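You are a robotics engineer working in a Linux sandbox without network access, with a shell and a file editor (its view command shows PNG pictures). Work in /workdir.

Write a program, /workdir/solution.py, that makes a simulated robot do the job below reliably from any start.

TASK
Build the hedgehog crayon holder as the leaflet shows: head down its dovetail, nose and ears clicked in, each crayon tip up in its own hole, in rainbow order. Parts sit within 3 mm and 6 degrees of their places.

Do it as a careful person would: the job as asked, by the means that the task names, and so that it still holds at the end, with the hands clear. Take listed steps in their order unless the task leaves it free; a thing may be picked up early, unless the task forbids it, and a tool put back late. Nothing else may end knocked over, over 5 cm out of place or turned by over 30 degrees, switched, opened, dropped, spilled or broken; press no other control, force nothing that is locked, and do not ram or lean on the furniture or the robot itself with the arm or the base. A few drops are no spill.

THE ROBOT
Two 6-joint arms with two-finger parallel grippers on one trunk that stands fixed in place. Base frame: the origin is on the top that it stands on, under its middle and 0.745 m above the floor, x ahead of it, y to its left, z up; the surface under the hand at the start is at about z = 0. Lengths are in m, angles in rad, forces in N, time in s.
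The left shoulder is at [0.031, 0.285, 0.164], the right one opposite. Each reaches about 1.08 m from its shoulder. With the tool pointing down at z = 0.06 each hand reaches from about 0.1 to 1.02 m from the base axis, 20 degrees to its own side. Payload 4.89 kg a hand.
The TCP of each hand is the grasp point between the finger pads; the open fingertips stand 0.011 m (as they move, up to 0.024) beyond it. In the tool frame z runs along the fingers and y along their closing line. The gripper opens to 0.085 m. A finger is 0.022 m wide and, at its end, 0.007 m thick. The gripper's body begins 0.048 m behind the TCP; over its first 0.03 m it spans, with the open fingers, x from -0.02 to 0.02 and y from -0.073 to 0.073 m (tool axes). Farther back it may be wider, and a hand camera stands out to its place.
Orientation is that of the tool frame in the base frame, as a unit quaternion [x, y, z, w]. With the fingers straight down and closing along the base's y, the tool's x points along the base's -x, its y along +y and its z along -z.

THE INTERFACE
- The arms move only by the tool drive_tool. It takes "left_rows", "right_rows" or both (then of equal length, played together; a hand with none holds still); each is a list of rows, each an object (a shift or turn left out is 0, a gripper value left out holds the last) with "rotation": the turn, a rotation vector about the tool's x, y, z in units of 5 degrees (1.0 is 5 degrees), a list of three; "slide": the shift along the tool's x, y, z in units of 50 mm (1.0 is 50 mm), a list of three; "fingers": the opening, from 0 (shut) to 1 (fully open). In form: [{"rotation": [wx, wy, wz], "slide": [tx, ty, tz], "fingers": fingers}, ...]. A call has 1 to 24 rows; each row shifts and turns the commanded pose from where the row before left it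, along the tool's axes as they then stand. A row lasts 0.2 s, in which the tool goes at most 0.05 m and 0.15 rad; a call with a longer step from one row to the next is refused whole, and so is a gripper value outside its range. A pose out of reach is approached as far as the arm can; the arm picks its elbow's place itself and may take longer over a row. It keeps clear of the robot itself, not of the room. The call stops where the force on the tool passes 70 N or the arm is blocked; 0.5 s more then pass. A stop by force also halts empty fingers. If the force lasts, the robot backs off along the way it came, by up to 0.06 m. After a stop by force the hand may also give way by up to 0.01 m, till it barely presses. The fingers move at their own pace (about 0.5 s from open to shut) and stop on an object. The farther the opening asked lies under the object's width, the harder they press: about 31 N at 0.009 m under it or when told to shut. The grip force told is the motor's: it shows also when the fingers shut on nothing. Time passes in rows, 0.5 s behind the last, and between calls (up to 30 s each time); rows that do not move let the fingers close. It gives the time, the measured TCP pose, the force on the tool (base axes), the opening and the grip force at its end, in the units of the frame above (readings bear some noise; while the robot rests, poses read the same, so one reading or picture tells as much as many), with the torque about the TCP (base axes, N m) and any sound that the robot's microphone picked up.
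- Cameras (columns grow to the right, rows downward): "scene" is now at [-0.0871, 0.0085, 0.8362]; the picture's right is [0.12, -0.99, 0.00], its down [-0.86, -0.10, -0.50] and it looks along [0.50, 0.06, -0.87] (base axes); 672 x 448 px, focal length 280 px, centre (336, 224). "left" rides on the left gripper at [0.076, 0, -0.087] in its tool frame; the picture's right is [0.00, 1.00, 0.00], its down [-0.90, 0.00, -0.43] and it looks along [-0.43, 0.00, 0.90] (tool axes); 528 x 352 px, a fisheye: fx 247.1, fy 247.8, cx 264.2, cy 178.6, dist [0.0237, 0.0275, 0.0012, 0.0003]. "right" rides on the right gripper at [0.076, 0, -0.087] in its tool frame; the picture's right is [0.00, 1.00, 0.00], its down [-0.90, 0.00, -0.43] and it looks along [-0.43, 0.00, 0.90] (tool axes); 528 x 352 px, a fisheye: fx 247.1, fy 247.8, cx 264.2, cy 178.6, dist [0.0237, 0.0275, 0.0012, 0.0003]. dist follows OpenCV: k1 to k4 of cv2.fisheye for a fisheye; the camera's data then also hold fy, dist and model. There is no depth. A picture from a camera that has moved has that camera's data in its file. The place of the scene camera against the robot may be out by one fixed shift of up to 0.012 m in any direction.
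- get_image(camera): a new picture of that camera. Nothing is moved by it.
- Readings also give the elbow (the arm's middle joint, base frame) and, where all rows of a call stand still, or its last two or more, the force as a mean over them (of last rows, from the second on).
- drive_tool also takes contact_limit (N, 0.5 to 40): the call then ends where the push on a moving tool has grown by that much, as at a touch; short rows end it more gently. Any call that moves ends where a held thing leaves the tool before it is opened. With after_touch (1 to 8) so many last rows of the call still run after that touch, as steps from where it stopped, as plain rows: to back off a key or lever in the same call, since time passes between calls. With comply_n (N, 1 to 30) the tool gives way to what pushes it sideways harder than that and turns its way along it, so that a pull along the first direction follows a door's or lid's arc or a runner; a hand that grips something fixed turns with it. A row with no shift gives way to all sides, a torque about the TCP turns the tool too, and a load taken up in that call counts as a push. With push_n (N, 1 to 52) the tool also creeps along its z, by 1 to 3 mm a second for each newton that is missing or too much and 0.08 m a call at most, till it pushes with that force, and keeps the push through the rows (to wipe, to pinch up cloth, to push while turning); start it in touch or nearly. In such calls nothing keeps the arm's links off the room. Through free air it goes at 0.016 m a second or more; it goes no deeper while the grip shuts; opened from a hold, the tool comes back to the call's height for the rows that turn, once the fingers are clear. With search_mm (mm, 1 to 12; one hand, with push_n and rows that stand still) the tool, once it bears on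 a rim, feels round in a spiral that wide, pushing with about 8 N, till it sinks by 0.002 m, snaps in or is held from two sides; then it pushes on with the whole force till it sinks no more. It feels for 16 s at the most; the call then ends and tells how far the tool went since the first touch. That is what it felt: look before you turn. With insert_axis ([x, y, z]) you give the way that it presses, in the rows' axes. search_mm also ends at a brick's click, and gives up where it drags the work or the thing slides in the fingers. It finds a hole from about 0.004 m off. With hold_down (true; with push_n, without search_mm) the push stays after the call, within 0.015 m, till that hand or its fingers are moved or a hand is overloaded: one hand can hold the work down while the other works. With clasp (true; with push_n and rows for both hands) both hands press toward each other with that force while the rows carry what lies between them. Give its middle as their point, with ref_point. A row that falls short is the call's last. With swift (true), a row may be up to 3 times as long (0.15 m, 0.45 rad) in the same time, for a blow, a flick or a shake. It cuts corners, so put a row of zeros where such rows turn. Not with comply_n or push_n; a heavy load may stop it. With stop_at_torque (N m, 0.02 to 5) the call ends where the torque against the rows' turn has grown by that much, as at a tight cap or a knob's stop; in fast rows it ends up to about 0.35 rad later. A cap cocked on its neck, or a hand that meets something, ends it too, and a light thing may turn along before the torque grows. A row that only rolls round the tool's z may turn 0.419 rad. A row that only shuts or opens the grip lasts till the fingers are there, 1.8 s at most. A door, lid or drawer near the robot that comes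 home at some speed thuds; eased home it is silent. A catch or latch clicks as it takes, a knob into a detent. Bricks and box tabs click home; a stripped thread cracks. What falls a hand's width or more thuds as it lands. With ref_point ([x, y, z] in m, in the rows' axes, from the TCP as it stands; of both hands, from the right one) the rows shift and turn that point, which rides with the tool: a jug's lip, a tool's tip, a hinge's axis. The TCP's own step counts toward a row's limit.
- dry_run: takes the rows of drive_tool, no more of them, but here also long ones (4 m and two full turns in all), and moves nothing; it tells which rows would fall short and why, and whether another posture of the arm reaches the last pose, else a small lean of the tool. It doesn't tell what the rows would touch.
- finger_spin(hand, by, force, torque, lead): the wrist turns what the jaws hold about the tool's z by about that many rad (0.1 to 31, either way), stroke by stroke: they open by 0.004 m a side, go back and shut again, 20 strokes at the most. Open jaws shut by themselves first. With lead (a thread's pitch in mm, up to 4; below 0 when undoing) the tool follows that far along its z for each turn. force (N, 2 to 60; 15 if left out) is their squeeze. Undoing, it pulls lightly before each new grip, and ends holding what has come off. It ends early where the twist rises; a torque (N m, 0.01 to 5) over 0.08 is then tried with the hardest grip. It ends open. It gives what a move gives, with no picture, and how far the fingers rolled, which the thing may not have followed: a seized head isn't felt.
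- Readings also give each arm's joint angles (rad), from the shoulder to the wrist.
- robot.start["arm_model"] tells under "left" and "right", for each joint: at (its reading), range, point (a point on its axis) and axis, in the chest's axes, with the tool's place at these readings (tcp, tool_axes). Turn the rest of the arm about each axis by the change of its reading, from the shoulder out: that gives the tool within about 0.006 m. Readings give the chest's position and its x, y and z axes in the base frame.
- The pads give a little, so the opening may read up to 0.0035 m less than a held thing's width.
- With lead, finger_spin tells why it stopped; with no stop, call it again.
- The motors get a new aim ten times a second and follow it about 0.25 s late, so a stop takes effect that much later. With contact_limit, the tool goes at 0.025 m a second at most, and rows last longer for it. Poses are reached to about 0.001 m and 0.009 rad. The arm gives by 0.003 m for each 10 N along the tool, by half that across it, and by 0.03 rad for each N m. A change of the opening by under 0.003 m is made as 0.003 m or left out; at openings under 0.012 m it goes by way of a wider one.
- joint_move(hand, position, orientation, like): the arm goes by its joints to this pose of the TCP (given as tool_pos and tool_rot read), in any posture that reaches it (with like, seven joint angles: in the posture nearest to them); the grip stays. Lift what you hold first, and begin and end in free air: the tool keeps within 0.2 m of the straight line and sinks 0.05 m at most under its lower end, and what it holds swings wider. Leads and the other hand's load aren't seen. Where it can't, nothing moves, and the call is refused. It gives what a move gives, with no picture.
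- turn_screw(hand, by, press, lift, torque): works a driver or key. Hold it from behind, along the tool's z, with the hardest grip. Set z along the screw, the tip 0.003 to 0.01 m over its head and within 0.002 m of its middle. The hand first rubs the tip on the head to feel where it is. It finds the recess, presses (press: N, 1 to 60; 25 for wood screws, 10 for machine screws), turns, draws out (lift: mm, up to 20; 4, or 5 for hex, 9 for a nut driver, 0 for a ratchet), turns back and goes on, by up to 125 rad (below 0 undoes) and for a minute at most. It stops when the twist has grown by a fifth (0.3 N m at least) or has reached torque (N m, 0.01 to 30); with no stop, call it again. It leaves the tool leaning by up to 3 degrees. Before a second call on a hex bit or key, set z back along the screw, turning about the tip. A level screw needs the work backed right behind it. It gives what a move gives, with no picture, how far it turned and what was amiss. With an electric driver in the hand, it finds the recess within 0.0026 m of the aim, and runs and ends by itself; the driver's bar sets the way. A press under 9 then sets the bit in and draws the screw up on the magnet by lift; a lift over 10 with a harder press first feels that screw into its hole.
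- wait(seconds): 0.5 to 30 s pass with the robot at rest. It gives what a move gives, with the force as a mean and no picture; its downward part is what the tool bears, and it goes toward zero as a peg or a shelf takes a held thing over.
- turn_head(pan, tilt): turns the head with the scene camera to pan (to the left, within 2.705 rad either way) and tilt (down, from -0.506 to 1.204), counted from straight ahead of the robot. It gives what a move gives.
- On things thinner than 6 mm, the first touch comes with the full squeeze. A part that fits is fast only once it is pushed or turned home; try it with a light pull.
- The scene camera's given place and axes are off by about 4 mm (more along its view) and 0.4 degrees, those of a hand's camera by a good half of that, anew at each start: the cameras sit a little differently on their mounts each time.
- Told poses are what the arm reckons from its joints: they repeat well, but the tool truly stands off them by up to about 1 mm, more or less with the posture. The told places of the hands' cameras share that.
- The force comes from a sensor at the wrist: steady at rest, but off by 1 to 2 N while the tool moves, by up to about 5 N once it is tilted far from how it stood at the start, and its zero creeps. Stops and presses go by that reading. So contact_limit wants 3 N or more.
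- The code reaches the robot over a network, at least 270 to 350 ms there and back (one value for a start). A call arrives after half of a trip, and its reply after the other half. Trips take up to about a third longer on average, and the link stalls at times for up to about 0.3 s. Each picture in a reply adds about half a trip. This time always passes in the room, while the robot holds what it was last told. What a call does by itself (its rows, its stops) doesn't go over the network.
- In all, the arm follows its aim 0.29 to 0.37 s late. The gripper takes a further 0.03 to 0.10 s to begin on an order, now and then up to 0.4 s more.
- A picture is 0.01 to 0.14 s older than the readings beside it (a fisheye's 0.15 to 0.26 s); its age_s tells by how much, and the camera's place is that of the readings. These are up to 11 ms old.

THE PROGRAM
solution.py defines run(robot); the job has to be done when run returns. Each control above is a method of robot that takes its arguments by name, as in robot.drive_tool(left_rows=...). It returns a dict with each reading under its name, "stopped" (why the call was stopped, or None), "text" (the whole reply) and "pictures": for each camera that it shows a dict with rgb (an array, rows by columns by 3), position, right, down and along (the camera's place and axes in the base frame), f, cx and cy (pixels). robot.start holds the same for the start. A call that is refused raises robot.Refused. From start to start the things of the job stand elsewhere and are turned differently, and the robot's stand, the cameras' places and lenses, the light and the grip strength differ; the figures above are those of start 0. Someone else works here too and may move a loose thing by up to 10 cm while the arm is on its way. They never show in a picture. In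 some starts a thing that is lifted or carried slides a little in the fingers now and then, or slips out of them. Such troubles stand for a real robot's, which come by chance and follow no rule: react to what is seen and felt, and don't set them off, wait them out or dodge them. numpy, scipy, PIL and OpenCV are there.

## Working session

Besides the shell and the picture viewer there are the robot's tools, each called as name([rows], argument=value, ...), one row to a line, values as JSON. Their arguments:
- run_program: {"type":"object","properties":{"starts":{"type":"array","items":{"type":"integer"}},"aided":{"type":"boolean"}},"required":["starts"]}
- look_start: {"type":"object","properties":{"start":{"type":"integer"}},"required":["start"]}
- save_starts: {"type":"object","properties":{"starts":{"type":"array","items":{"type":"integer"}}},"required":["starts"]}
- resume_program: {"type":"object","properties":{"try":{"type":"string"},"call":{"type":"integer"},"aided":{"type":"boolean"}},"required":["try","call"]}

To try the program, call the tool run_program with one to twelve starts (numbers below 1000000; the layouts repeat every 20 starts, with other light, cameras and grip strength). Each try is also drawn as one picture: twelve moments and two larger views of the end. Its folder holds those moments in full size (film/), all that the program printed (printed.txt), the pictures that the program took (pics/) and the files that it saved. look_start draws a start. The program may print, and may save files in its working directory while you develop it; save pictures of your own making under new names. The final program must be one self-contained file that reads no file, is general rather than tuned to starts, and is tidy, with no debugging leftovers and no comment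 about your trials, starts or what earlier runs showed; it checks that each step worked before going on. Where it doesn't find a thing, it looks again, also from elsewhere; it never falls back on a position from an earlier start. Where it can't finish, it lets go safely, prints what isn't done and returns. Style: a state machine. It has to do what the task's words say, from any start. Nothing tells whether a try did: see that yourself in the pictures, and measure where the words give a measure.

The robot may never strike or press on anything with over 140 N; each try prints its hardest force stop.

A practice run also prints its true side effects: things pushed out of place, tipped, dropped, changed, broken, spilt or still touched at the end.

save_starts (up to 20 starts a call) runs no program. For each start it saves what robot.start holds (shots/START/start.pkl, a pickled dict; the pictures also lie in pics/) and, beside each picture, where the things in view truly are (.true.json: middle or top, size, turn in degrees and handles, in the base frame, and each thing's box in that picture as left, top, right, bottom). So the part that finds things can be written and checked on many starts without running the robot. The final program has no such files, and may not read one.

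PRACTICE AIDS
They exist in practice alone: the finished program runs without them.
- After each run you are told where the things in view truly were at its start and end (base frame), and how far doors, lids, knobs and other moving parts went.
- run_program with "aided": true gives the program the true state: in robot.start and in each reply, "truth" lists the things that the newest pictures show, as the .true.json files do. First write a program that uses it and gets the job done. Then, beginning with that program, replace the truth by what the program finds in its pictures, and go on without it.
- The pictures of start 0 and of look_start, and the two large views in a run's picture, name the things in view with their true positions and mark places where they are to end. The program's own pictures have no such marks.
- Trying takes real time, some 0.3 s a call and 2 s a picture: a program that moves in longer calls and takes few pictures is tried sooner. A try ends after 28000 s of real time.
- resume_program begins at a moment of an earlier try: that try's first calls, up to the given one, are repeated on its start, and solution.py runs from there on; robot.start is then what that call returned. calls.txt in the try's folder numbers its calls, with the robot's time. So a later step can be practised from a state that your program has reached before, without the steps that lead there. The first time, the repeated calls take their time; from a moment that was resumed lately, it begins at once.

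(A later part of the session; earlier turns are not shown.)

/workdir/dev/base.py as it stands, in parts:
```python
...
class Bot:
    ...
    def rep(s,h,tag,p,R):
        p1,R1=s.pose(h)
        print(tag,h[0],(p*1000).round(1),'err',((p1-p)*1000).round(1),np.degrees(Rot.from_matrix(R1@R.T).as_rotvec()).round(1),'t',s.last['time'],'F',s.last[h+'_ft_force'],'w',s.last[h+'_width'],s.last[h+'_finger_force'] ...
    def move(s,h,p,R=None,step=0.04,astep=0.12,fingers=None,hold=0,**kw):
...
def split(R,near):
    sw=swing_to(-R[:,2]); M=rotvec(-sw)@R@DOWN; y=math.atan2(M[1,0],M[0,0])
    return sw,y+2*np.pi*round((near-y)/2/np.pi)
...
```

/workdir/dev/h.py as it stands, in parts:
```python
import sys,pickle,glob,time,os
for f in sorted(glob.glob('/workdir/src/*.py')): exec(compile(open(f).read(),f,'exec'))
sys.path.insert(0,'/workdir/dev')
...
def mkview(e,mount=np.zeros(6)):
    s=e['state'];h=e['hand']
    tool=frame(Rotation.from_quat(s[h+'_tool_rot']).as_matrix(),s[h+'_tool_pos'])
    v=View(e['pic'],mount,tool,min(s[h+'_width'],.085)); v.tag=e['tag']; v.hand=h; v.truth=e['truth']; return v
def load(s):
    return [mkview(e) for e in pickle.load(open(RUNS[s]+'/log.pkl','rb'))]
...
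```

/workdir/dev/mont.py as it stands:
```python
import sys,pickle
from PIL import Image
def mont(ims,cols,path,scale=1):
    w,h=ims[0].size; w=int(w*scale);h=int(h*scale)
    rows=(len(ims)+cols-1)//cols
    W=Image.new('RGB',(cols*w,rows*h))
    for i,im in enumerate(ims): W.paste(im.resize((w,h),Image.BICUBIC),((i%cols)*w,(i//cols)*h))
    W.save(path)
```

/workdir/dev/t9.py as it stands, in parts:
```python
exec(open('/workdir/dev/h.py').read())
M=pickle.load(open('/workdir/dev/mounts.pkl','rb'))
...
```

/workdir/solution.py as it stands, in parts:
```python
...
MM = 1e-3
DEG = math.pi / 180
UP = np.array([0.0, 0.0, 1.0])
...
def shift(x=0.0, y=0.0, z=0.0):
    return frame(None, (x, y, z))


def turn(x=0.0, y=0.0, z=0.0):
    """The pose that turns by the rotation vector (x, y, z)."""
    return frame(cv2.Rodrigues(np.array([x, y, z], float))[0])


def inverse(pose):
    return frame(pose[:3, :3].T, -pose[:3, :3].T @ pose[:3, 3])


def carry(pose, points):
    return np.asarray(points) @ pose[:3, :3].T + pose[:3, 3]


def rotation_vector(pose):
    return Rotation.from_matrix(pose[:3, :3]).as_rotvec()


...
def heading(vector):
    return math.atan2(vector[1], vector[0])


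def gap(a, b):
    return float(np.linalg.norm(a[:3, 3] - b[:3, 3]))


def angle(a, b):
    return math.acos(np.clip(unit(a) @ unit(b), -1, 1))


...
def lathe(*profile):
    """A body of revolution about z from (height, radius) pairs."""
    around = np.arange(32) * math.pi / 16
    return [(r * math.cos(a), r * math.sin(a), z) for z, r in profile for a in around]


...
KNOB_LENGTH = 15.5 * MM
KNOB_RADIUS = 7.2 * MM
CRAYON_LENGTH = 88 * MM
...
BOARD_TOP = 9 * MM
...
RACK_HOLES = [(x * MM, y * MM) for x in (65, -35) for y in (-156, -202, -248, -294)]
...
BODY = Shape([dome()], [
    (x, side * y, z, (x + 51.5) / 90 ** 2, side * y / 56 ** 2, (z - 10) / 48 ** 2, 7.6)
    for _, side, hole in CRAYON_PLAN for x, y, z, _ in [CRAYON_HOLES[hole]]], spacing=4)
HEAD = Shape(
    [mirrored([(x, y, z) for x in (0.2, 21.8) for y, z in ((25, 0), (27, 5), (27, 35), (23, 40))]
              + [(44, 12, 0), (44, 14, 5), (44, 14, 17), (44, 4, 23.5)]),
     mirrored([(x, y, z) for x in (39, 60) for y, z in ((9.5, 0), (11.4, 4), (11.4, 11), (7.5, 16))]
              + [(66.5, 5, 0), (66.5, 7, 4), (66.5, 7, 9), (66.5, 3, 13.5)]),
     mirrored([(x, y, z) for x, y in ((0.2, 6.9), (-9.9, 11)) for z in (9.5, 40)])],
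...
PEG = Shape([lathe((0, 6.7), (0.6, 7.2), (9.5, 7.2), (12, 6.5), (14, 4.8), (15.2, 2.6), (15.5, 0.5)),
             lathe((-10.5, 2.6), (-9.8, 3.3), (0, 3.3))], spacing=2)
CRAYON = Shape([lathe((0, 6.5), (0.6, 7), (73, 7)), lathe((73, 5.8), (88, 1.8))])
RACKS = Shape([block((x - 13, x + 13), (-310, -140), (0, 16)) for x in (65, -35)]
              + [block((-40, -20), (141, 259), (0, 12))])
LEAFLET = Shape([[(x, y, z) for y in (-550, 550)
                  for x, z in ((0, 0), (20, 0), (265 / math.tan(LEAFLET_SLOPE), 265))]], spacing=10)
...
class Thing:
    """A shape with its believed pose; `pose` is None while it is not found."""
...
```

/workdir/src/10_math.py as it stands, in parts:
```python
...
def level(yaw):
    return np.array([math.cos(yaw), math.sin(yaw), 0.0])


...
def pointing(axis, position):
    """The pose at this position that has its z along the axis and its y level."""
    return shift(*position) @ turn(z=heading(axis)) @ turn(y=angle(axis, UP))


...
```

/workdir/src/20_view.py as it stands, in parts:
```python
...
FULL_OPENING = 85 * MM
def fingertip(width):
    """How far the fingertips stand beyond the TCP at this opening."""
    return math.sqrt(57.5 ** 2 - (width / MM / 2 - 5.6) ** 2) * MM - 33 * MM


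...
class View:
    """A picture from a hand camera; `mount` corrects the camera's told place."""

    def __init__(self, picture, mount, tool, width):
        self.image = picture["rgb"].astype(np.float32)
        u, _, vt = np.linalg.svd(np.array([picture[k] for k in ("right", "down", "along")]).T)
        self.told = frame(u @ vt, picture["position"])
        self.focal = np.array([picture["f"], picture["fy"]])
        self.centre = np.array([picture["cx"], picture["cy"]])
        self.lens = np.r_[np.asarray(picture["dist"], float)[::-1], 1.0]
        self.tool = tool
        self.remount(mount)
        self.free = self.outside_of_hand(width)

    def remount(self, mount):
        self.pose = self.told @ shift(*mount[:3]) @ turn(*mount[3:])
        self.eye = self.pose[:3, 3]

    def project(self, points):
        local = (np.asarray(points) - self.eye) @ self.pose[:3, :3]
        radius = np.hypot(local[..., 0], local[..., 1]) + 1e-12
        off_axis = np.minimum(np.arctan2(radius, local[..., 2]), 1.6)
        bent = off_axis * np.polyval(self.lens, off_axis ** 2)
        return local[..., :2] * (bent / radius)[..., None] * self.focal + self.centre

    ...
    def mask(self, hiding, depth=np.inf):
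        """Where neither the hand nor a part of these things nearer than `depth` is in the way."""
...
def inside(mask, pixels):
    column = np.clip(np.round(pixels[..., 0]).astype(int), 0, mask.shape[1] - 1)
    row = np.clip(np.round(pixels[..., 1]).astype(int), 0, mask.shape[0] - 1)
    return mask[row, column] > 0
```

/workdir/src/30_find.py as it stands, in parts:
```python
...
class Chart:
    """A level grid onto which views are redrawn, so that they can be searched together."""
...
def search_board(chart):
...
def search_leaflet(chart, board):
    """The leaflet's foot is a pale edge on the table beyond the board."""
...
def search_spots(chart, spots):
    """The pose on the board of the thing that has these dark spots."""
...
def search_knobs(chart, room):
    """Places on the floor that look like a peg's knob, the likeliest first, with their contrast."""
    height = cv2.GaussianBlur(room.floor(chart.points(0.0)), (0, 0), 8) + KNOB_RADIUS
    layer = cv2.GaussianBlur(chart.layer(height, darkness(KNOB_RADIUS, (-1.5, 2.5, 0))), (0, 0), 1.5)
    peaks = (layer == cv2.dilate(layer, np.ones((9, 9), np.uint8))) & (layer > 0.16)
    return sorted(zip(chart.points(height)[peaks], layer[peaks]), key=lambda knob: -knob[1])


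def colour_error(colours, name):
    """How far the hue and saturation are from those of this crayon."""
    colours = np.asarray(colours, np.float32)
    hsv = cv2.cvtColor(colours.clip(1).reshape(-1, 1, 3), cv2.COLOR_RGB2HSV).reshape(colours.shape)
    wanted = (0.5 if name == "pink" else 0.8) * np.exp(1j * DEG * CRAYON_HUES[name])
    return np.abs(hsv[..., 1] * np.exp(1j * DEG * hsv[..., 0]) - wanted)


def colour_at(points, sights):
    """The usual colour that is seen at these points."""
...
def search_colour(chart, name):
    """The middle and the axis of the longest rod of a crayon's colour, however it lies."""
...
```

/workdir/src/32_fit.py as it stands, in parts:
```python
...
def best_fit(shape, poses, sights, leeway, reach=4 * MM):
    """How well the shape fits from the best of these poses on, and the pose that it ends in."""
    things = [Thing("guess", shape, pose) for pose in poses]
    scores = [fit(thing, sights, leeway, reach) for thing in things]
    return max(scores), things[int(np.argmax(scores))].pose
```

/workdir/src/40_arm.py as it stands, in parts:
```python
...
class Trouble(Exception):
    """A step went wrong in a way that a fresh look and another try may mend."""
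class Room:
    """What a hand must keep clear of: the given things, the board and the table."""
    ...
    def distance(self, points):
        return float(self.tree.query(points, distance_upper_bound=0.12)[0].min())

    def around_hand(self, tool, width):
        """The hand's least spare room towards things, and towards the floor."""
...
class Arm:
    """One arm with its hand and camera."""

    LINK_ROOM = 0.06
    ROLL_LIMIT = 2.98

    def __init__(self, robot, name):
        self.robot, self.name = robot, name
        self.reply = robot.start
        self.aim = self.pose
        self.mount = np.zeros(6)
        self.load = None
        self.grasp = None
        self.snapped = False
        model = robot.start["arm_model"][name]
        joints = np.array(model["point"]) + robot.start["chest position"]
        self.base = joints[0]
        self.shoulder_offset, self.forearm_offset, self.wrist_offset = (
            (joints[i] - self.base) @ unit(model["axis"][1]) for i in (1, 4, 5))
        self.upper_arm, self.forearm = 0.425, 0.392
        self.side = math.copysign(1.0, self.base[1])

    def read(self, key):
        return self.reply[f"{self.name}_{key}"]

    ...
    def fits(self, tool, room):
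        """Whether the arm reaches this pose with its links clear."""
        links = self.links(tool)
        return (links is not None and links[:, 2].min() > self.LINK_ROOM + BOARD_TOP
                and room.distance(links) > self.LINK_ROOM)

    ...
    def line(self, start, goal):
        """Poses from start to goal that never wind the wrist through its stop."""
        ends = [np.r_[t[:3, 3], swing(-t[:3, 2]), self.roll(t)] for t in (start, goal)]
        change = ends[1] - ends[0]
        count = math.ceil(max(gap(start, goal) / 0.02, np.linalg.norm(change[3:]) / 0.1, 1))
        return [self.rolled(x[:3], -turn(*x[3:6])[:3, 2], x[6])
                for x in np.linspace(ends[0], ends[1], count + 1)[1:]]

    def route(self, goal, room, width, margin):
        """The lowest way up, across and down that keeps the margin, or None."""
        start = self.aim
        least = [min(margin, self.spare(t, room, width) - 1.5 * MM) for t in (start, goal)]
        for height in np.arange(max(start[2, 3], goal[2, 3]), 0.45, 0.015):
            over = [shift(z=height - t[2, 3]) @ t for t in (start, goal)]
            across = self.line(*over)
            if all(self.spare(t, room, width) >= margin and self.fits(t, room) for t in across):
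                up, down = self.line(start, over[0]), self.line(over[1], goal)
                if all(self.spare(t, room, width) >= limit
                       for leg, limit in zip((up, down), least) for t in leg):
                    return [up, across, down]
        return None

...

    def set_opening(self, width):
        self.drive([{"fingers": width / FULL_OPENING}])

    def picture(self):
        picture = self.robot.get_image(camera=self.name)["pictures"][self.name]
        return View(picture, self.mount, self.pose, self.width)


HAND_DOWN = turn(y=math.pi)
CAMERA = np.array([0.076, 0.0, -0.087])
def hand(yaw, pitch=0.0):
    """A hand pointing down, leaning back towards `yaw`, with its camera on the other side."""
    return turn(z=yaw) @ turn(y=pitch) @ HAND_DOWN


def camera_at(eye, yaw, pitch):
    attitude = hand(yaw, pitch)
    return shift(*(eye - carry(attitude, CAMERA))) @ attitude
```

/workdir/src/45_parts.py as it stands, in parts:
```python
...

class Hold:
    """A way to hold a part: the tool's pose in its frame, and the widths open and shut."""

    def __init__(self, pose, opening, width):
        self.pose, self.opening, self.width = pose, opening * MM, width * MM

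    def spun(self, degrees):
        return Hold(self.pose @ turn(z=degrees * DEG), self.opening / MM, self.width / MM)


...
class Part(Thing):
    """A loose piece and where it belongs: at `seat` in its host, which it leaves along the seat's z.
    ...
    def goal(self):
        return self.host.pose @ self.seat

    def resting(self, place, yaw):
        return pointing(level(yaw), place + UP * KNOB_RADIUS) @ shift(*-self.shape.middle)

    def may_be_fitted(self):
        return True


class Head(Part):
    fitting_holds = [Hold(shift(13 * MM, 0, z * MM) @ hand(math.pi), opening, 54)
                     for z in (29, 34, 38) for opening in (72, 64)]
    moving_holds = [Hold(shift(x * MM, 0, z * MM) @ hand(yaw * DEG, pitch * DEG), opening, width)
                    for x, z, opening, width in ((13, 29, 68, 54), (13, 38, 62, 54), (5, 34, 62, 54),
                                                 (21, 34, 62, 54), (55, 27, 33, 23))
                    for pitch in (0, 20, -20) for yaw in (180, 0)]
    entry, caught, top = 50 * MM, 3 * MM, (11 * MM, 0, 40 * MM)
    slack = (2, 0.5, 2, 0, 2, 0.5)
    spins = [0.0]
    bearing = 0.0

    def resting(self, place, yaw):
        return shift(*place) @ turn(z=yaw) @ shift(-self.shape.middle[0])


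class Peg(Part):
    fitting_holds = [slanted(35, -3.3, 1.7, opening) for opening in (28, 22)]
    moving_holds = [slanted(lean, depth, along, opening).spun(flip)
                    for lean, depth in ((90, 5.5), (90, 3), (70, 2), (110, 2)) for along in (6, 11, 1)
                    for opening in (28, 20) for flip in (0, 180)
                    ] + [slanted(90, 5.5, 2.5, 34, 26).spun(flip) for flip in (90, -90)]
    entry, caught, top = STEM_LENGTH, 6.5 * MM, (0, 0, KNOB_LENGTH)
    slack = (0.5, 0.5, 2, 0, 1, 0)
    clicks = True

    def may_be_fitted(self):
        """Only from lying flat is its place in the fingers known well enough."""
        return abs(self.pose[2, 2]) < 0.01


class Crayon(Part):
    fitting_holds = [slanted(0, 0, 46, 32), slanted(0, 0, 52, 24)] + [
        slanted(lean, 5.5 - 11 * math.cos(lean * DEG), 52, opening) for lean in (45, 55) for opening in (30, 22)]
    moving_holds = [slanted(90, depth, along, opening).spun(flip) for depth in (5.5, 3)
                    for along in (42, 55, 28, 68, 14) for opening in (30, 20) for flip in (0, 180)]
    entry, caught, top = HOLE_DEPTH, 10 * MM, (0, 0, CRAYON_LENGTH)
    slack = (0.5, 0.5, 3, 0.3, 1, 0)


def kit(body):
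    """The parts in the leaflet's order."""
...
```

```bash
cd /workdir && python - <<'EOF'
s=open('src/40_arm.py').read()
a=s.index('    def route(self'); b=s.index('    def set_opening')
s=s[:a]+'''    def route(self, goal, room, opening):
        """The lowest way up, across and down that keeps clear of things, or None."""
        start, widths = self.pose, (self.width, opening)
        least = [min(self.MARGIN, self.spare(end, room, width) - 1.5 * MM)
                 for end, width in zip((start, goal), widths)]
        for height in np.arange(max(start[2, 3], goal[2, 3]), 0.45, 0.015):
            over = [shift(z=height - end[2, 3]) @ end for end in (start, goal)]
            across = self.line(*over)
            if all(self.spare(pose, room, width) >= self.MARGIN and self.fits(pose, room)
                   for pose in across for width in set(widths)):
                up, down = self.line(start, over[0]), self.line(over[1], goal)
                if all(self.spare(pose, room, width) >= limit
                       for leg, width, limit in zip((up, down), widths, least) for pose in leg):
                    return up, across, down
        return None

    # -- motion

    def rows(self, poses, step=0.04):
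        """The rows that take the aim through these poses."""
        rows = []
        for pose in poses:
            change = inverse(self.aim) @ pose
            twist = rotation_vector(change)
            count = math.ceil(max(gap(self.aim, pose) / step, np.linalg.norm(twist) / 0.14, 1e-6))
            for i in range(count):
                slide = turn(*(-twist * i / count))[:3, :3] @ change[:3, 3] / count
                rows.append({"rotation": (twist / count / (5 * DEG)).tolist(),
                             "slide": (slide / (50 * MM)).tolist()})
            self.aim = pose
        return rows

    def drive(self, rows, **options):
        """Plays the rows; tells whether they ended at a touch."""
        for first in range(0, len(rows), 24):
            self.reply = self.robot.drive_tool(**{f"{self.name}_rows": rows[first:first + 24]}, **options)
            self.snapped |= "snap" in self.reply["text"]
            if self.load:
                self.load.pose = self.pose @ self.grasp
            stopped = self.reply["stopped"]
            if stopped:
                self.aim = self.pose
                if "as was asked" in stopped:
                    return True
                raise Trouble(f"the {self.name} hand was stopped: {stopped}")
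        if gap(self.aim, self.pose) > 8 * MM and not options:
            self.aim = self.pose
            raise Trouble(f"the {self.name} hand fell short of its aim")
        return False

    def move(self, goal):
        self.drive(self.rows([goal], 0.012) + [{}])

    def feel(self, goal, step, force):
        """Moves towards the goal in short rows; tells whether it met that force on the way."""
        return self.drive(self.rows([goal], step), contact_limit=force)

    def settle(self, goal):
        """Goes to a near goal and corrects by the readings until it stands there."""
        for _ in range(4):
            self.aim = self.pose
            if gap(self.aim, goal) < 0.15 * MM:
                break
            self.move(goal)

    def travel(self, goal, room, opening=None):
        """Goes to the goal through free air, setting the opening aloft; tells whether there was a way."""
        legs = self.route(goal, room, self.width if opening is None else opening)
        if legs:
            self.aim = self.pose
            up, across, down = (self.rows(leg) for leg in legs)
            if opening is not None and abs(opening - self.width) > 2 * MM:
                across[0]["fingers"] = opening / FULL_OPENING
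                across += [{}] * (4 - len(across))
            self.drive(up + across + down + [{}])
        return bool(legs)

'''+s[b:]
s=s.replace("    LINK_ROOM = 0.06\n","    MARGIN = 0.018\n    LINK_ROOM = 0.06\n")
s=s.replace("        self.mount = np.zeros(6)\n","        self.mount = np.zeros(6)\n        self.calibrated = False\n")
open('src/40_arm.py','w').write(s)
EOF
cat > src/50_job.py <<'EOF'


# ---------------------------------------------------------------- the job

class Job:
    """The state machine. Each state is a method that returns the next one."""

    TRIES = 7
    HOVER = 0.055
    AREA = ((0.39, 0.0), np.array([0.27, 0.60]))
    # Rounds of points on the table that each hand looks down on, y towards its own side.
    ROUNDS = [[(0.45, 0.33), (0.45, 0.11), (0.28, 0.11), (0.28, 0.33)],
              [(0.30, 0.50), (0.50, 0.46), (0.50, 0.22), (0.37, 0.22), (0.37, 0.0), (0.22, 0.05)]]
    # Places to try around the expected one, along and across the hand's lean.
    PATTERN = sorted(itertools.product(range(-4, 5), range(-2, 3)),
                     key=lambda p: math.hypot(p[0], 1.6 * p[1]))[:25]

    def __init__(self, robot):
        self.robot = robot
        self.arms = [Arm(robot, "left"), Arm(robot, "right")]
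        self.arm = self.arms[0]
        self.racks = Thing("board", RACKS)
        self.leaflet = Thing("leaflet", LEAFLET)
        self.body = Thing("body", BODY)
        self.parts = kit(self.body)
        self.head, self.pegs, self.crayons = self.parts[0], self.parts[1:4], self.parts[4:]
        self.overview = []
        self.due = self.part = self.head
        self.hold = self.spin = self.origin = None
        self.fitting = False

    def run(self):
        state = self.begin
        while state:
            DBG('--', state.__name__, self.part.name, self.arm.name, round(self.arm.reply['time']))  # DBG
            try:
                state = state()
            except Trouble as trouble:
                print(f"{self.part.name}: {trouble}")
                self.due.tries += 1
                state = self.recover if self.due.tries <= self.TRIES + 2 else None
        undone = [part.name for part in self.parts if not part.home]
        print("Not done: " + ", ".join(undone) if undone else "The hedgehog is built.")

    # -- the surroundings

    def things(self, *without):
        return [thing for thing in (self.racks, self.leaflet, self.body, *self.parts)
                if thing.pose is not None and thing not in without]

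    def room(self, *without):
        return Room(self.things(self.arm.load, *without), self.racks.pose)

    def sights(self, views, point, *without):
        """The views, each with the mask of where nothing known stands in front of this point."""
        return [(view, view.mask(self.things(*without), np.linalg.norm(point - view.eye))) for view in views]

    def match(self, thing, views, leeway, **options):
        """Fits a thing to the views; what is built onto it goes along."""
        score = fit(thing, self.sights(views, thing.middle, thing), leeway, **options)
        DBG('  match', thing.name, '%.2f' % score, thing=thing, views=views)  # DBG
        for part in self.parts:
            if part.home and thing in (part.host, self.body) and thing is not part:
                part.pose = part.goal
        return score

    def confirm(self, thing, views, leeway, least=0.4):
        before = thing.pose
        if self.match(thing, views, leeway) < least:
            thing.pose = before
            raise Trouble(f"the {thing.name} is not seen where it was expected")

    # -- moving and looking

    def go(self, goal, opening=None):
        if not self.arm.travel(goal, self.room(), opening):
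            raise Trouble(f"the {self.arm.name} hand finds no free way")

    def park(self):
        self.go(shift(0.40, self.arm.side * 0.52, 0.34) @ hand(0), FULL_OPENING)

    def use(self, arm):
        if arm is not self.arm:
            self.park()
            self.arm = arm

    def look(self, point, distance, thing=None, yaw=None, pitch=15, apart=()):
        """A picture of the point from about this attitude, or from the nearest one that is free."""
        arm, room, screens = self.arm, self.room(), self.room(thing)
        yaw = arm.yaw if yaw is None else yaw
        bearing = (arm.load or Part).bearing
        opening = None if arm.load else FULL_OPENING
        options = itertools.product(range(-180, 180, 30), {pitch, -15, 0, 15, 30, 45}, (0, 20, 45, 80))
        for swerve, lean, farther in sorted(options, key=lambda o: abs(o[0]) / 2 + abs(o[1] - pitch) + o[2]):
            attitude = hand(yaw + swerve * DEG, lean * DEG)
            ray = carry(attitude, (-math.sin(bearing), 0, math.cos(bearing)))
            eye = point - (distance + farther * MM) * ray
            tool = shift(*(eye - carry(attitude, CAMERA))) @ attitude
            if (all(angle(ray, point - view.eye) > 30 * DEG for view in apart)
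                    and screens.distance(np.linspace(point - 0.02 * ray, eye, 30)) > 5 * MM
                    and arm.fits(tool, room) and arm.spare(tool, room, opening or arm.width) > arm.MARGIN
                    and arm.travel(tool, room, opening)):
                return arm.picture()
        raise Trouble("there is no free place to look from")

    # -- finding things

    def read_overview(self):
        """Finds everything that is not yet built in from the pictures of the whole table."""
        loose = [part for part in self.parts if not part.home]
        for part in loose:
            part.pose = part.leeway = None
        chart = Chart([(view, view.free) for view in self.overview], *self.AREA)
        self.racks.pose = search_board(chart)
        if self.racks.pose is None:
            return
        self.leaflet.pose = search_leaflet(chart, self.racks.pose)
        self.find_racked([part for part in self.crayons if part in loose])
        self.find_body(chart)
        if self.head in loose:
            self.find_head(chart)
        self.match(self.racks, self.overview, (3, 3, 0, 0, 0, 0.5))
        for crayon in self.crayons:
            if crayon.pose is None:
                self.find_crayon(crayon, self.overview, *self.AREA)
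        self.find_pegs([part for part in self.pegs if part in loose], self.overview, *self.AREA)

    def nearest(self, point, views):
        """The views that show this point best."""
        views = [view for view in views if inside(view.free, view.project(point))]
        return sorted(views, key=lambda view: np.linalg.norm(point - view.eye))[:3]

    def find_racked(self, crayons):
        poses = [self.racks.pose @ shift(*hole) @ turn(z=-math.pi / 2) for hole in RACK_HOLES]
        shafts = [carry(pose, np.outer(np.linspace(0.035, 0.07, 8), UP)) for pose in poses]
        colours = [colour_at(shaft, [(view, view.free) for view in self.nearest(shaft[4], self.overview)])
                   for shaft in shafts]
        errors = np.reshape([colour_error(colours, crayon.name) for crayon in crayons], (-1, len(poses)))
        for row, column in zip(*linear_sum_assignment(errors.clip(max=0.4))):
            if errors[row, column] < 0.3:
                crayons[row].pose, crayons[row].leeway = poses[column], (3, 3, 0, 0.1, 0.1, 0)

    def find_body(self, chart):
        body = self.body
        if body.pose is None or self.match(body, self.nearest(body.middle, self.overview), LEVEL) < 0.45:
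            body.pose = search_spots(chart, body.spots + (self.head.spots if self.head.home else []))
            if body.pose is not None and self.match(body, self.nearest(body.middle, self.overview), LEVEL) < 0.3:
                body.pose = None

    def find_head(self, chart):
        head = self.head
        head.pose = search_spots(chart, head.spots)
        if head.pose is not None and self.match(head, self.nearest(head.middle, self.overview), LEVEL) < 0.3:
            head.pose = None

    def find_pegs(self, pegs, views, middle, half):
        """Gives each of the pegs the likeliest knob of its colour within this area."""
        chart = Chart([(view, view.mask(self.things(*pegs))) for view in views], middle, half)
        found = []
        for knob, contrast in search_knobs(chart, self.room())[:2 * len(pegs) + 1] if pegs else ():
            sights = self.sights(self.nearest(knob, views), knob, *pegs)
            guesses = [pointing(level(yaw * DEG) - slope * UP, knob) @ shift(z=-KNOB_LENGTH / 2)
                       for yaw in range(0, 360, 30) for slope in (0, 0.8)]
            score, pose = best_fit(PEG, guesses, sights, (1.5, 3, 3, 15, 5, 0))
            red, green, _ = colour_at(carry(pose, lathe((5 * MM, 3 * MM), (10 * MM, 3 * MM))), sights)
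            DBG('  knob', knob.round(3), '%.2f %.2f red %.2f' % (contrast, score, (red - green) / (green + 15)))  # DBG
            if score > 0.5:
                found.append((score * contrast, red - green < 0.22 * (green + 15), pose))
        for peg in pegs:
            peg.pose = None
            for _, black, pose in sorted(found, key=lambda f: -f[0]):
                if (peg.pose is None and black == (peg.name == "nose")
                        and all(gap(pose, other.pose) > 8 * MM for other in self.things() if other in self.pegs)):
                    peg.pose = pose

    def find_crayon(self, crayon, views, middle, half):
        chart = Chart([(view, view.mask(self.things(crayon))) for view in views], middle, half)
        rod = search_colour(chart, crayon.name)
        crayon.pose = None
        if rod:
            centre, axis = rod
            guesses = [pointing(way * axis, centre) @ shift(z=along * MM - CRAYON_LENGTH / 2)
                       for way in (1, -1) for along in (-16, -8, 0, 8, 16)]
            sights = self.sights(self.nearest(centre, views), centre)
            score, pose = best_fit(CRAYON, guesses, sights, (5, 5, 8, 10, 10, 0), 7 * MM)
            DBG('  rod', centre.round(3), axis.round(2), '%.2f' % score)  # DBG
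            crayon.pose = pose if score > 0.5 else None

    # -- states: getting to know the scene

    def begin(self):
        for self.arm in self.arms:
            self.park()
        return self.survey

    def survey(self):
        self.overview = []
        for points in self.ROUNDS:
            for arm in sorted(self.arms, key=lambda arm: arm is not self.arm):
                self.use(arm)
                self.overview += [self.look(np.array([x, arm.side * y, 0.0]), 0.33, yaw=0) for x, y in points]
            self.read_overview()
            if all(thing.pose is not None for thing in (self.racks, self.body, self.due)):
                return self.choose if all(arm.calibrated for arm in self.arms) else self.calibrate
        if self.racks.pose is None or self.body.pose is None:
            raise Trouble("the board or the body is not found")
        self.due.tries += 2
        return self.choose if all(arm.calibrated for arm in self.arms) else self.calibrate

    def calibrate(self):
        """Measures how each camera sits on its hand, by the body's holes seen from five sides."""
        for arm in sorted(self.arms, key=lambda arm: arm is not self.arm):
            self.use(arm)
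            back = carry(self.body.pose, (-0.07, 0, 0.05))
            views = [self.look(back, 0.16, self.body, arm.side * yaw * DEG, pitch)
                     for yaw, pitch in ((90, 20), (40, 30), (0, -8), (-90, 20), (-150, 5))]
            mount = np.zeros(6)
            if self.match(self.body, views, (10, 10, 0, 0, 0, 5), reach=8 * MM, mount=mount) < 0.5:
                raise Trouble("the body is not seen well from close by")
            DBG('  mount', (mount[:3] / MM).round(2), (mount[3:] / DEG).round(2))  # DBG
            arm.mount, arm.calibrated = mount, True
            for view in self.overview:
                if view.camera == arm.name:
                    view.remount(mount)
        self.read_overview()
        return self.choose

    # -- states: fetching a part

    def choose(self):
        todo = [part for part in self.parts
                if not part.home and part.tries < self.TRIES and (part.host is self.body or self.head.home)]
        if not todo:
            return self.review
        self.due = self.part = todo[0]
        if self.due.pose is None:
            return self.survey
        if self.due is self.head:
            self.part = next((peg for peg in self.pegs if self.in_the_heads_place(peg)), self.head)
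        return self.plan

    def in_the_heads_place(self, part):
        place = Room([Thing("place", HEAD, self.head.goal)], None)
        return (part is not self.head and not self.head.home and part.pose is not None
                and place.distance(carry(part.pose, part.shape.skin)) < 0.022)

    def plan(self):
        part = self.part
        if part.leeway is None:
            return self.inspect
        self.fitting = part is self.due and part.may_be_fitted()
        choice = self.fitting and self.best_hold(part, part.fitting_holds, True)
        if not choice:
            self.fitting = False
            choice = self.best_hold(part, part.moving_holds, False)
        if not choice:
            raise Trouble("there is no room to take hold of it")
        arm, self.hold, self.spin = choice
        self.use(arm)
        return self.approach

    def by_nearness(self, point):
        return sorted(self.arms, key=lambda arm: np.linalg.norm(point - arm.base) - 0.1 * (arm is self.arm))

    def best_hold(self, part, holds, fitting):
        """The arm, hold and spin about the part's axis that leave the fingers most room."""
        room, options = self.room(part), []
        for hold, spin in itertools.product(holds, part.spins):
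            tool = part.pose @ turn(z=spin) @ hold.pose
            if tool[2, 2] < -0.5:
                rooms = [room.around_hand(tool, hold.width)] + [
                    room.around_hand(shift(z=z) @ tool, hold.opening) for z in np.linspace(0, self.HOVER, 5)]
                spare, height = np.min(rooms, axis=0)
                if spare > 0.3 * MM and height > 0.8 * MM:
                    options.append((min(spare, 4 * MM), hold, spin, tool))
        for _, hold, spin, tool in sorted(options, key=lambda option: -option[0]):
            for arm in self.by_nearness(part.middle):
                if (arm.fits(tool, room) and arm.fits(shift(z=self.HOVER) @ tool, room)
                        and (not fitting or self.way_in(part, arm, inverse(hold.pose), hold.width))):
                    return arm, hold, spin
        return None

    def inspect(self):
        """Measures a part that was only seen from afar, from two sides."""
        part = self.part
        self.use(self.by_nearness(part.middle)[0])
        middle = part.middle
        views = [self.look(middle, 0.15, part, pitch=5)]
        if part is self.head:
            self.confirm(part, views, LEVEL)
            part.leeway = LEVEL
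            return self.choose
        views.append(self.look(middle, 0.15, part, pitch=35, apart=views))
        if part in self.pegs:
            self.find_pegs([part], views, middle, 0.02)
        else:
            self.find_crayon(part, views, middle, 0.06)
        if part.pose is None:
            raise Trouble("it is not seen where it was expected")
        self.match(part, views, (3, 3, 3, 10, 10, 0))
        axis, middle = part.pose[:3, 2], part.middle
        floor = BOARD_TOP * (middle[2] > KNOB_RADIUS + BOARD_TOP / 2)
        length = np.ptp(part.shape.skin[:, 2])
        if abs(axis[2]) * length < 5 * MM and abs(middle[2] - KNOB_RADIUS - floor) < 2.5 * MM:
            part.pose = part.resting(np.r_[middle[:2], floor], heading(axis))
            part.leeway = (0, 3, 3, 10, 0, 0)
            self.confirm(part, views, part.leeway)
        else:
            part.pose = pointing(axis, part.pose[:3, 3])
            part.leeway = (0.3, 3, 3, 3, 0.5, 0)
        return self.choose

    def approach(self):
        """Looks again from just above the part, as it may have been moved."""
        part, before = self.part, self.part.pose
        self.go(shift(z=self.HOVER) @ part.pose @ turn(z=self.spin) @ self.hold.pose, self.hold.opening)
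        self.confirm(part, [self.arm.picture()], part.leeway, 0.5)
        if gap(before, part.pose) > 5 * MM:
            raise Trouble("it has been moved")
        return self.take

    def take(self):
        arm, part, hold = self.arm, self.part, self.hold
        self.origin = part.pose @ turn(z=self.spin)
        tool = self.origin @ hold.pose
        arm.settle(shift(z=self.HOVER) @ tool)
        if arm.feel(shift(z=1.5 * MM) @ tool, 4 * MM, 6):
            raise Trouble("the fingers met something on the way down")
        arm.settle(tool)
        arm.set_opening(0)
        DBG('  width %.1f' % (arm.width / MM), 'err', ((inverse(tool) @ arm.pose)[:3, 3] / MM).round(2))  # DBG
        if abs(arm.width - hold.width) > 4 * MM:
            raise Trouble("the fingers did not close on it as planned")
        error = inverse(arm.pose) @ tool
        arm.load = part
        arm.grasp = shift(error[0, 3], 0, error[2, 3]) @ turn(y=rotation_vector(error)[1]) @ inverse(hold.pose)
        arm.move(shift(z=0.03) @ arm.aim)
        return self.line_up if self.fitting else self.set_aside

    def let_go(self, way_out):
        arm = self.arm
        arm.load = None
        arm.set_opening(arm.width + 7 * MM)
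        arm.aim = arm.pose
        arm.move(shift(*way_out) @ arm.aim)

    def set_aside(self):
        """Lays the part down on a free spot from which it can be taken for fitting."""
        arm, part, room = self.arm, self.part, self.room()
        board, held = self.racks.pose, part.pose
        places = [carry(board, (x, y, 0)) for x in np.arange(-0.12, 0.121, 0.03) for y in np.arange(-0.33, 0.331, 0.03)]
        snout = heading(self.body.pose[:3, 0])
        wanted = carry(self.body.pose, (0.13, 0, 0))
        for place, yaw in itertools.product(sorted(places, key=lambda p: np.linalg.norm(p - wanted)),
                                            (0, 45, -45, 90, -90, 180)):
            part.pose = rest = part.resting(place, snout + yaw * DEG)
            tool = rest @ inverse(arm.grasp)
            good = (room.distance(carry(rest, part.shape.skin)) > 0.03 and not self.in_the_heads_place(part)
                    and arm.fits(tool, room) and room.around_hand(tool, arm.width + 7 * MM)[0] > 8 * MM
                    and self.best_hold(part, part.fitting_holds, False))
            part.pose = held
            if good and arm.travel(shift(z=0.03) @ tool, room):
                arm.feel(shift(z=4 * MM) @ tool, 3 * MM, 4) or arm.feel(tool, 1 * MM, 4)
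                self.let_go(UP * 0.04)
                part.pose, part.leeway = rest, None
                self.due.tries += 1
                return self.choose
        raise Trouble("there is no free spot to lay it down")

    # -- states: fitting a part

    def way_in(self, part, arm, grasp, width):
        """A spin about the seat's axis that the hand has room for, and how far above the seat it must stop."""
        room = self.room(part)
        for spin, stop in itertools.product(part.spins, np.arange(0, part.caught - 1.9 * MM, 1 * MM)):
            tools = [part.goal @ turn(z=spin) @ shift(z=z) @ inverse(grasp)
                     for z in (stop, part.entry, part.entry + part.standoff)]
            if all(min(room.around_hand(tool, opening)) > 0.5 * MM and arm.fits(tool, room)
                   for tool in tools for opening in (width, width + 7 * MM)):
                return turn(z=spin), stop
        return None

    def check_hold(self, view):
        """Measures where the part sits in the fingers by now."""
        arm, part = self.arm, self.part
        before = arm.grasp
        self.confirm(part, [view], part.slack, 0.3)
        arm.grasp = inverse(view.tool) @ part.pose
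        DBG('  in hand', ((inverse(before) @ arm.grasp)[:3, 3] / MM).round(2), (rotation_vector(inverse(before) @ arm.grasp) / DEG).round(1))  # DBG

    def line_up(self):
        """Measures the host and the part in the hand afresh and brings the one over the other."""
        arm, part, host = self.arm, self.part, self.part.host
        way = self.way_in(part, arm, arm.grasp, self.hold.width)
        if not way:
            raise Trouble("the hand has no room at the part's place")
        standoff = way[0] @ shift(z=part.entry + part.standoff) @ inverse(arm.grasp)
        steep = part.spot and standoff[2, 2] < -0.95
        if not steep:
            yaw = heading((part.goal @ standoff)[:3, 1]) - math.pi / 2
            top = carry(host.pose, np.mean([spot[0] for spot in host.spots], axis=0))
            self.confirm(host, [self.look(top, 0.16, host, yaw, round(part.bearing / DEG))], LEVEL)
        self.go(part.goal @ standoff)
        view = arm.picture()
        self.check_hold(view)
        if steep:
            self.confirm(host, [view], LEVEL)
        elif part.spot:
            self.match(host, [view], (0, 0.5, 0, 0, 0, 0))
        return self.insert

    def feel_in(self, seat, entry, stop, caught):
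        """Lowers the load into a seat, trying places round about while it lands on the rim."""
        arm, rim = self.arm, entry
        for offset in self.PATTERN:
            def at(height):
                return seat @ shift(*np.multiply(offset, arm.load.pitch), height) @ inverse(arm.grasp)
            arm.settle(at(rim + 3 * MM))
            f0 = np.array(arm.read('ft_force'))  # DBG
            touched = arm.feel(at(entry - 4 * MM), 0.7 * MM, 4) or arm.feel(at(stop or -2 * MM), 1.3 * MM, 7)
            height = (inverse(seat) @ arm.load.pose)[2, 3]
            DBG('  probe', offset, touched, ((inverse(seat) @ arm.load.pose)[:3, 3] / MM).round(2), ((arm.read('ft_force') - f0) @ seat[:3, :3]).round(1))  # DBG
            if height < caught:
                return
            rim = max(rim, height)
            arm.move(at(rim + 3 * MM))
        raise Trouble("it does not go in")

    def insert(self):
        arm, part = self.arm, self.part
        way = self.way_in(part, arm, arm.grasp, self.hold.width)
        if not way:
            raise Trouble("the hand has no room at the part's place")
        seat = part.goal @ way[0]
        arm.snapped = False
        arm.settle(seat @ shift(z=part.entry + part.standoff) @ inverse(arm.grasp))
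        if arm.feel(seat @ shift(z=part.entry + 3 * MM) @ inverse(arm.grasp), 3 * MM, 4):
            arm.move(seat @ shift(z=part.entry + part.standoff) @ inverse(arm.grasp))
            raise Trouble("it met something above its place")
        self.feel_in(seat, part.entry, way[1], part.caught)
        self.let_go(seat[:3, 2] * part.way_out)
        part.pose = part.goal
        return self.verify

    def seat_error(self, part, views):
        """How far above its seat the part is seen; raises if it is not in its place at all."""
        part.pose = part.goal
        self.confirm(part, views, part.play, 0.35)
        error = inverse(part.goal) @ part.pose
        DBG('  seat', (error[:3, 3] / MM).round(1), (rotation_vector(error) / DEG).round(1))  # DBG
        if np.hypot(*error[:2, 3]) > 3 * MM or angle(error[:3, 2], UP) > 6 * DEG:
            raise Trouble("it does not sit in its place")
        return error[2, 3]

    def verify(self):
        part = self.part
        view = self.arm.picture() if part in self.crayons else self.look(part.middle, 0.14, part, pitch=part.verify_pitch)
        proud = self.seat_error(part, [view])
        if part.clicks and not self.arm.snapped or proud > 2 * MM:
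            return self.press
        return self.accept

    def press(self):
        """Pushes the part home with the shut fingertips."""
        arm, part, room = self.arm, self.part, self.room(self.part)
        axis = part.goal[:3, 2]
        for spin in Part.spins:
            tool = part.goal @ shift(*part.top) @ turn(z=spin) @ HAND_DOWN @ shift(z=-fingertip(0))
            above = shift(*(0.025 * axis)) @ tool
            if min(room.around_hand(tool, 0)) > 1 * MM and arm.fits(tool, room) and arm.travel(above, self.room(), 0):
                break
        else:
            raise Trouble("the hand has no room to press it")
        arm.settle(above)
        arm.feel(shift(*(8 * MM * axis)) @ tool, 3 * MM, 5)
        for force in (20, 40) if part.clicks else (12,):
            arm.feel(shift(*(-force * 0.5 * MM * axis)) @ tool, 1.2 * MM, force)
            DBG('  press', force, arm.snapped, ((inverse(tool) @ arm.pose)[:3, 3] / MM).round(1), arm.read('ft_force'))  # DBG
            if arm.snapped:
                break
        arm.move(above)
        if part.clicks and not arm.snapped:
            raise Trouble("it did not click in")
        return self.accept

    def accept(self):
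        part = self.part
        part.home, part.pose = True, part.goal
        part.host.spots = [spot for spot in part.host.spots if spot is not part.spot]
        return self.choose

    # -- states: trouble and the end

    def recover(self):
        arm = self.arm
        if arm.load and arm.width > self.hold.width / 2:
            return self.put_back
        if arm.load or arm.width < 0.06:
            self.let_go(UP * 0.03)
        if not self.part.home:
            self.part.pose = None
        return self.survey if self.due.tries < self.TRIES else self.finish

    def put_back(self):
        arm, part = self.arm, self.part
        tool = self.origin @ inverse(arm.grasp)
        self.go(shift(z=0.04) @ tool)
        arm.settle(shift(z=0.04) @ tool)
        arm.feel(tool, 1.5 * MM, 5)
        self.let_go(UP * self.HOVER)
        part.pose = self.origin
        return self.survey

    def review(self):
        return self.finish

    def finish(self):
        self.park()
        return None


def run(robot):
    Job(robot).run()
EOF
python - <<'EOF'
s=open('/workdir/src/45_parts.py').read()
s=s.replace('''    spins = [0.0]
    bearing = 0.0
''','''    play = (2, 2, 1, 0, 0, 2)
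    standoff, way_out, pitch, verify_pitch = 12 * MM, 45 * MM, 0.7 * MM, 17
    spins = [0.0]
    bearing = 0.0
''')
s=s.replace('''    clicks = True
''','''    play = (0.5, 0.5, 3, 1, 1, 0)
    standoff, way_out, pitch, verify_pitch = 20 * MM, 25 * MM, 0.7 * MM, -25
    clicks = True
''')
s=s.replace('''    slack = (0.5, 0.5, 3, 0.3, 1, 0)
''','''    slack = (0.5, 0.5, 3, 0.3, 1, 0)
    play = (0.5, 0.5, 2, 2, 2, 0)
    standoff, way_out, pitch = 50 * MM, 55 * MM, 1.0 * MM
''')
s=s.replace('''class Hold:''','''LEVEL = (3, 3, 0, 0, 0, 3)


class Hold:''')
open('/workdir/src/45_parts.py','w').write(s)
s=open('/workdir/src/20_view.py').read()
s=s.replace("def __init__(self, picture, mount, tool, width):\n","def __init__(self, camera, picture, mount, tool, width):\n        self.camera = camera\n")
open('/workdir/src/20_view.py','w').write(s)
s=open('/workdir/src/40_arm.py').read()
s=s.replace("return View(picture,","return View(self.name, picture,")
s=s[:s.index("\n\ndef camera_at")]
open('/workdir/src/40_arm.py','w').write(s)
s=open('/workdir/dev/h.py').read()
s=s.replace("View(e['pic']","View(h,e['pic']").replace("for f in sorted(glob","DBG=lambda *a,**k:print(*a)\nfor f in sorted(glob")
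open('/workdir/dev/h.py','w').write(s)
EOF
cat > dev/tail.py <<'EOF'


# ======== development logging
import pickle, traceback, time as _time
np.set_printoptions(suppress=True, linewidth=200)
_OUT = []
def _truth_of(thing, truth):
    key = {'left ear': ' ear', 'right ear': ' ear'}.get(thing.name, thing.name)
    c = [t for t in truth or [] if key in t['name']]
    return min(c, key=lambda t: np.linalg.norm(t['centre'] - thing.middle)) if c else None
def DBG(*a, thing=None, views=None):
    a = list(a)
    if thing is not None:
        a.append((thing.middle / MM).round(1)); a.append('yaw %.1f' % (heading(thing.pose[:3, 0 if thing.shape.spots else 2]) / DEG))
        t = _truth_of(thing, _LOG.log[-1]['truth'])
        if t: a += ['err', ((thing.middle - t['centre']) / MM).round(1), 'T', t['yaw'], t['tilt']]
        _LOG.fits.append((len(_LOG.log) - 1, thing.name, thing.pose.copy(), [getattr(v, 'index', None) for v in views]))
    _OUT.append(' '.join(str(x) for x in a))
class Log:
    def __init__(s, robot): s.r = robot; s.start = robot.start; s.log = []; s.fits = []; s.state = robot.start; s.n = 0
    def drive_tool(s, **k):
        s.state = r = s.r.drive_tool(**k); s.n += 1
        for l in r['text'].split('\n'):
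            if not l.startswith(('time', 'left_', 'right_', 'chest', 'head pan', 'left joints', 'right joints')) and not l.endswith(': touch'): _OUT.append('   >> %d %s' % (s.n, l[:150]))
        return r
    def wait(s, **k):
        s.n += 1; return s.r.wait(**k)
    def get_image(s, camera):
        r = s.r.get_image(camera=camera); s.n += 1
        s.log.append(dict(tag=None, hand=camera, pic=r['pictures'][camera], truth=r.get('truth'), state={k: v for k, v in s.state.items() if k not in ('pictures', 'truth', 'text')}))
        _OUT.append('   pic %d (call %d)' % (len(s.log) - 1, s.n)); return r
_picture = Arm.picture
def _pic(self):
    v = _picture(self); v.index = len(_LOG.log) - 1; _LOG.log[-1].update(mount=self.mount.copy(), things=[(t.name, t.pose.copy()) for t in _JOB.things()], grasp=self.grasp if self.load else None); return v
Arm.picture = _pic
_print = print
def print(*a): _OUT.append('!! ' + ' '.join(map(str, a))); _print(*[str(x)[:110] for x in a])
def run(robot):
    global _LOG, _JOB
    _LOG = Log(robot); t0 = _time.process_time()
    try:
        _JOB = Job(_LOG); _JOB.run()
    except BaseException:
        _OUT.append(traceback.format_exc()); _print(traceback.format_exc()[-600:])
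    finally:
        _OUT.append('cpu %.0f calls %d' % (_time.process_time() - t0, _LOG.n))
        open('dbg.txt', 'w').write('\n'.join(_OUT) + '\n'); pickle.dump(_LOG.log, open('log.pkl', 'wb')); pickle.dump(_LOG.fits, open('fits.pkl', 'wb'))
EOF
cat > build.sh <<'EOF'
#!/bin/bash
cd /workdir
if [ "$1" = final ]; then cat src/*.py | grep -v '# DBG$' > solution.py; else cat src/*.py dev/tail.py > solution.py; fi
python -m py_compile solution.py && wc -l solution.py
EOF
chmod +x build.sh; ./build.sh; df -h /workdir | tail -1; du -sh runs
```

```text
1471 solution.py
/dev/vda        252G  2.0G   80G   3% /
580M	runs
```

```bash
cd /workdir && wc -l src/*.py dev/tail.py
```

```text
   84 src/10_math.py
  108 src/15_kit.py
   89 src/20_view.py
  136 src/30_find.py
  145 src/32_fit.py
  230 src/40_arm.py
  109 src/45_parts.py
  523 src/50_job.py
   47 dev/tail.py
 1471 total
```

run_program(starts=[0], aided=true)

```text
start 0: the program ran to its end; ended at 1544 s after 648 calls; force stops 0; side effects: none; picture: runs/015_start0/film.png
truly, at the start (base frame, m): hedgehog head middle [0.389, 0.122, 0.029], turned 57.0 degrees; red jumbo crayon middle [0.41, -0.202, 0.053], turned -90.0 degrees; orange jumbo crayon middle [0.31, -0.248, 0.053], turned -90.0 degrees; yellow jumbo crayon middle [0.41, -0.294, 0.053], turned -90.0 degrees; green jumbo crayon middle [0.31, -0.156, 0.053], turned -90.0 degrees; teal jumbo crayon middle [0.31, -0.294, 0.053], turned -90.0 degrees; blue jumbo crayon middle [0.41, -0.248, 0.053], turned -90.0 degrees; purple jumbo crayon middle [0.31, -0.202, 0.053], turned -90.0 degrees; pink jumbo crayon middle [0.41, -0.156, 0.053], turned -90.0 degrees; hedgehog nose middle [0.305, 0.341, 0.016], turned 93.0 degrees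; hedgehog ear middle [0.313, 0.114, 0.016], turned 139.0 degrees; hedgehog ear middle [0.48, 0.18, 0.016], turned -58.0 degrees; hedgehog leaflet middle [0.638, 0.0, 0.133], turned -89.0 degrees; hedgehog body middle [0.365, -0.029, 0.038], turned -90.0 degrees
truly, at the end (base frame, m): hedgehog head middle [0.364, 0.068, 0.029], turned -89.0 degrees; red jumbo crayon middle [0.41, -0.202, 0.053], turned -90.0 degrees; orange jumbo crayon middle [0.31, -0.248, 0.053], turned -90.0 degrees; yellow jumbo crayon middle [0.41, -0.294, 0.053], turned -90.0 degrees; green jumbo crayon middle [0.31, -0.156, 0.053], turned -90.0 degrees; teal jumbo crayon middle [0.31, -0.294, 0.053], turned -90.0 degrees; blue jumbo crayon middle [0.41, -0.248, 0.053], turned -90.0 degrees; purple jumbo crayon middle [0.31, -0.202, 0.053], turned -90.0 degrees; pink jumbo crayon middle [0.41, -0.156, 0.053], turned -90.0 degrees; hedgehog nose middle [0.352, 0.197, 0.017], turned 51.0 degrees; hedgehog ear middle [0.313, 0.114, 0.016], turned 139.0 degrees; hedgehog ear middle [0.48, 0.18, 0.016], turned -59.0 degrees
head: it does not go in
nose: the hand has no room at the part's place
nose: the hand has no room at the part's place
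nose: the hand has no room at the part's place
nose: the hand has no room at the part's place
nose: the hand has no room at the part's place
nose: the left hand was stopped: stopped in row 7 (left hand): the held thing left the tool; the commanded pos
nose: the hand has no room at the part's place
nose: the left hand was stopped: stopped in row 15 (left hand): the held thing left the tool; the commanded po
Not done: nose, right ear, left ear, pink, purple, blue, teal, green, yellow, orange, red
```

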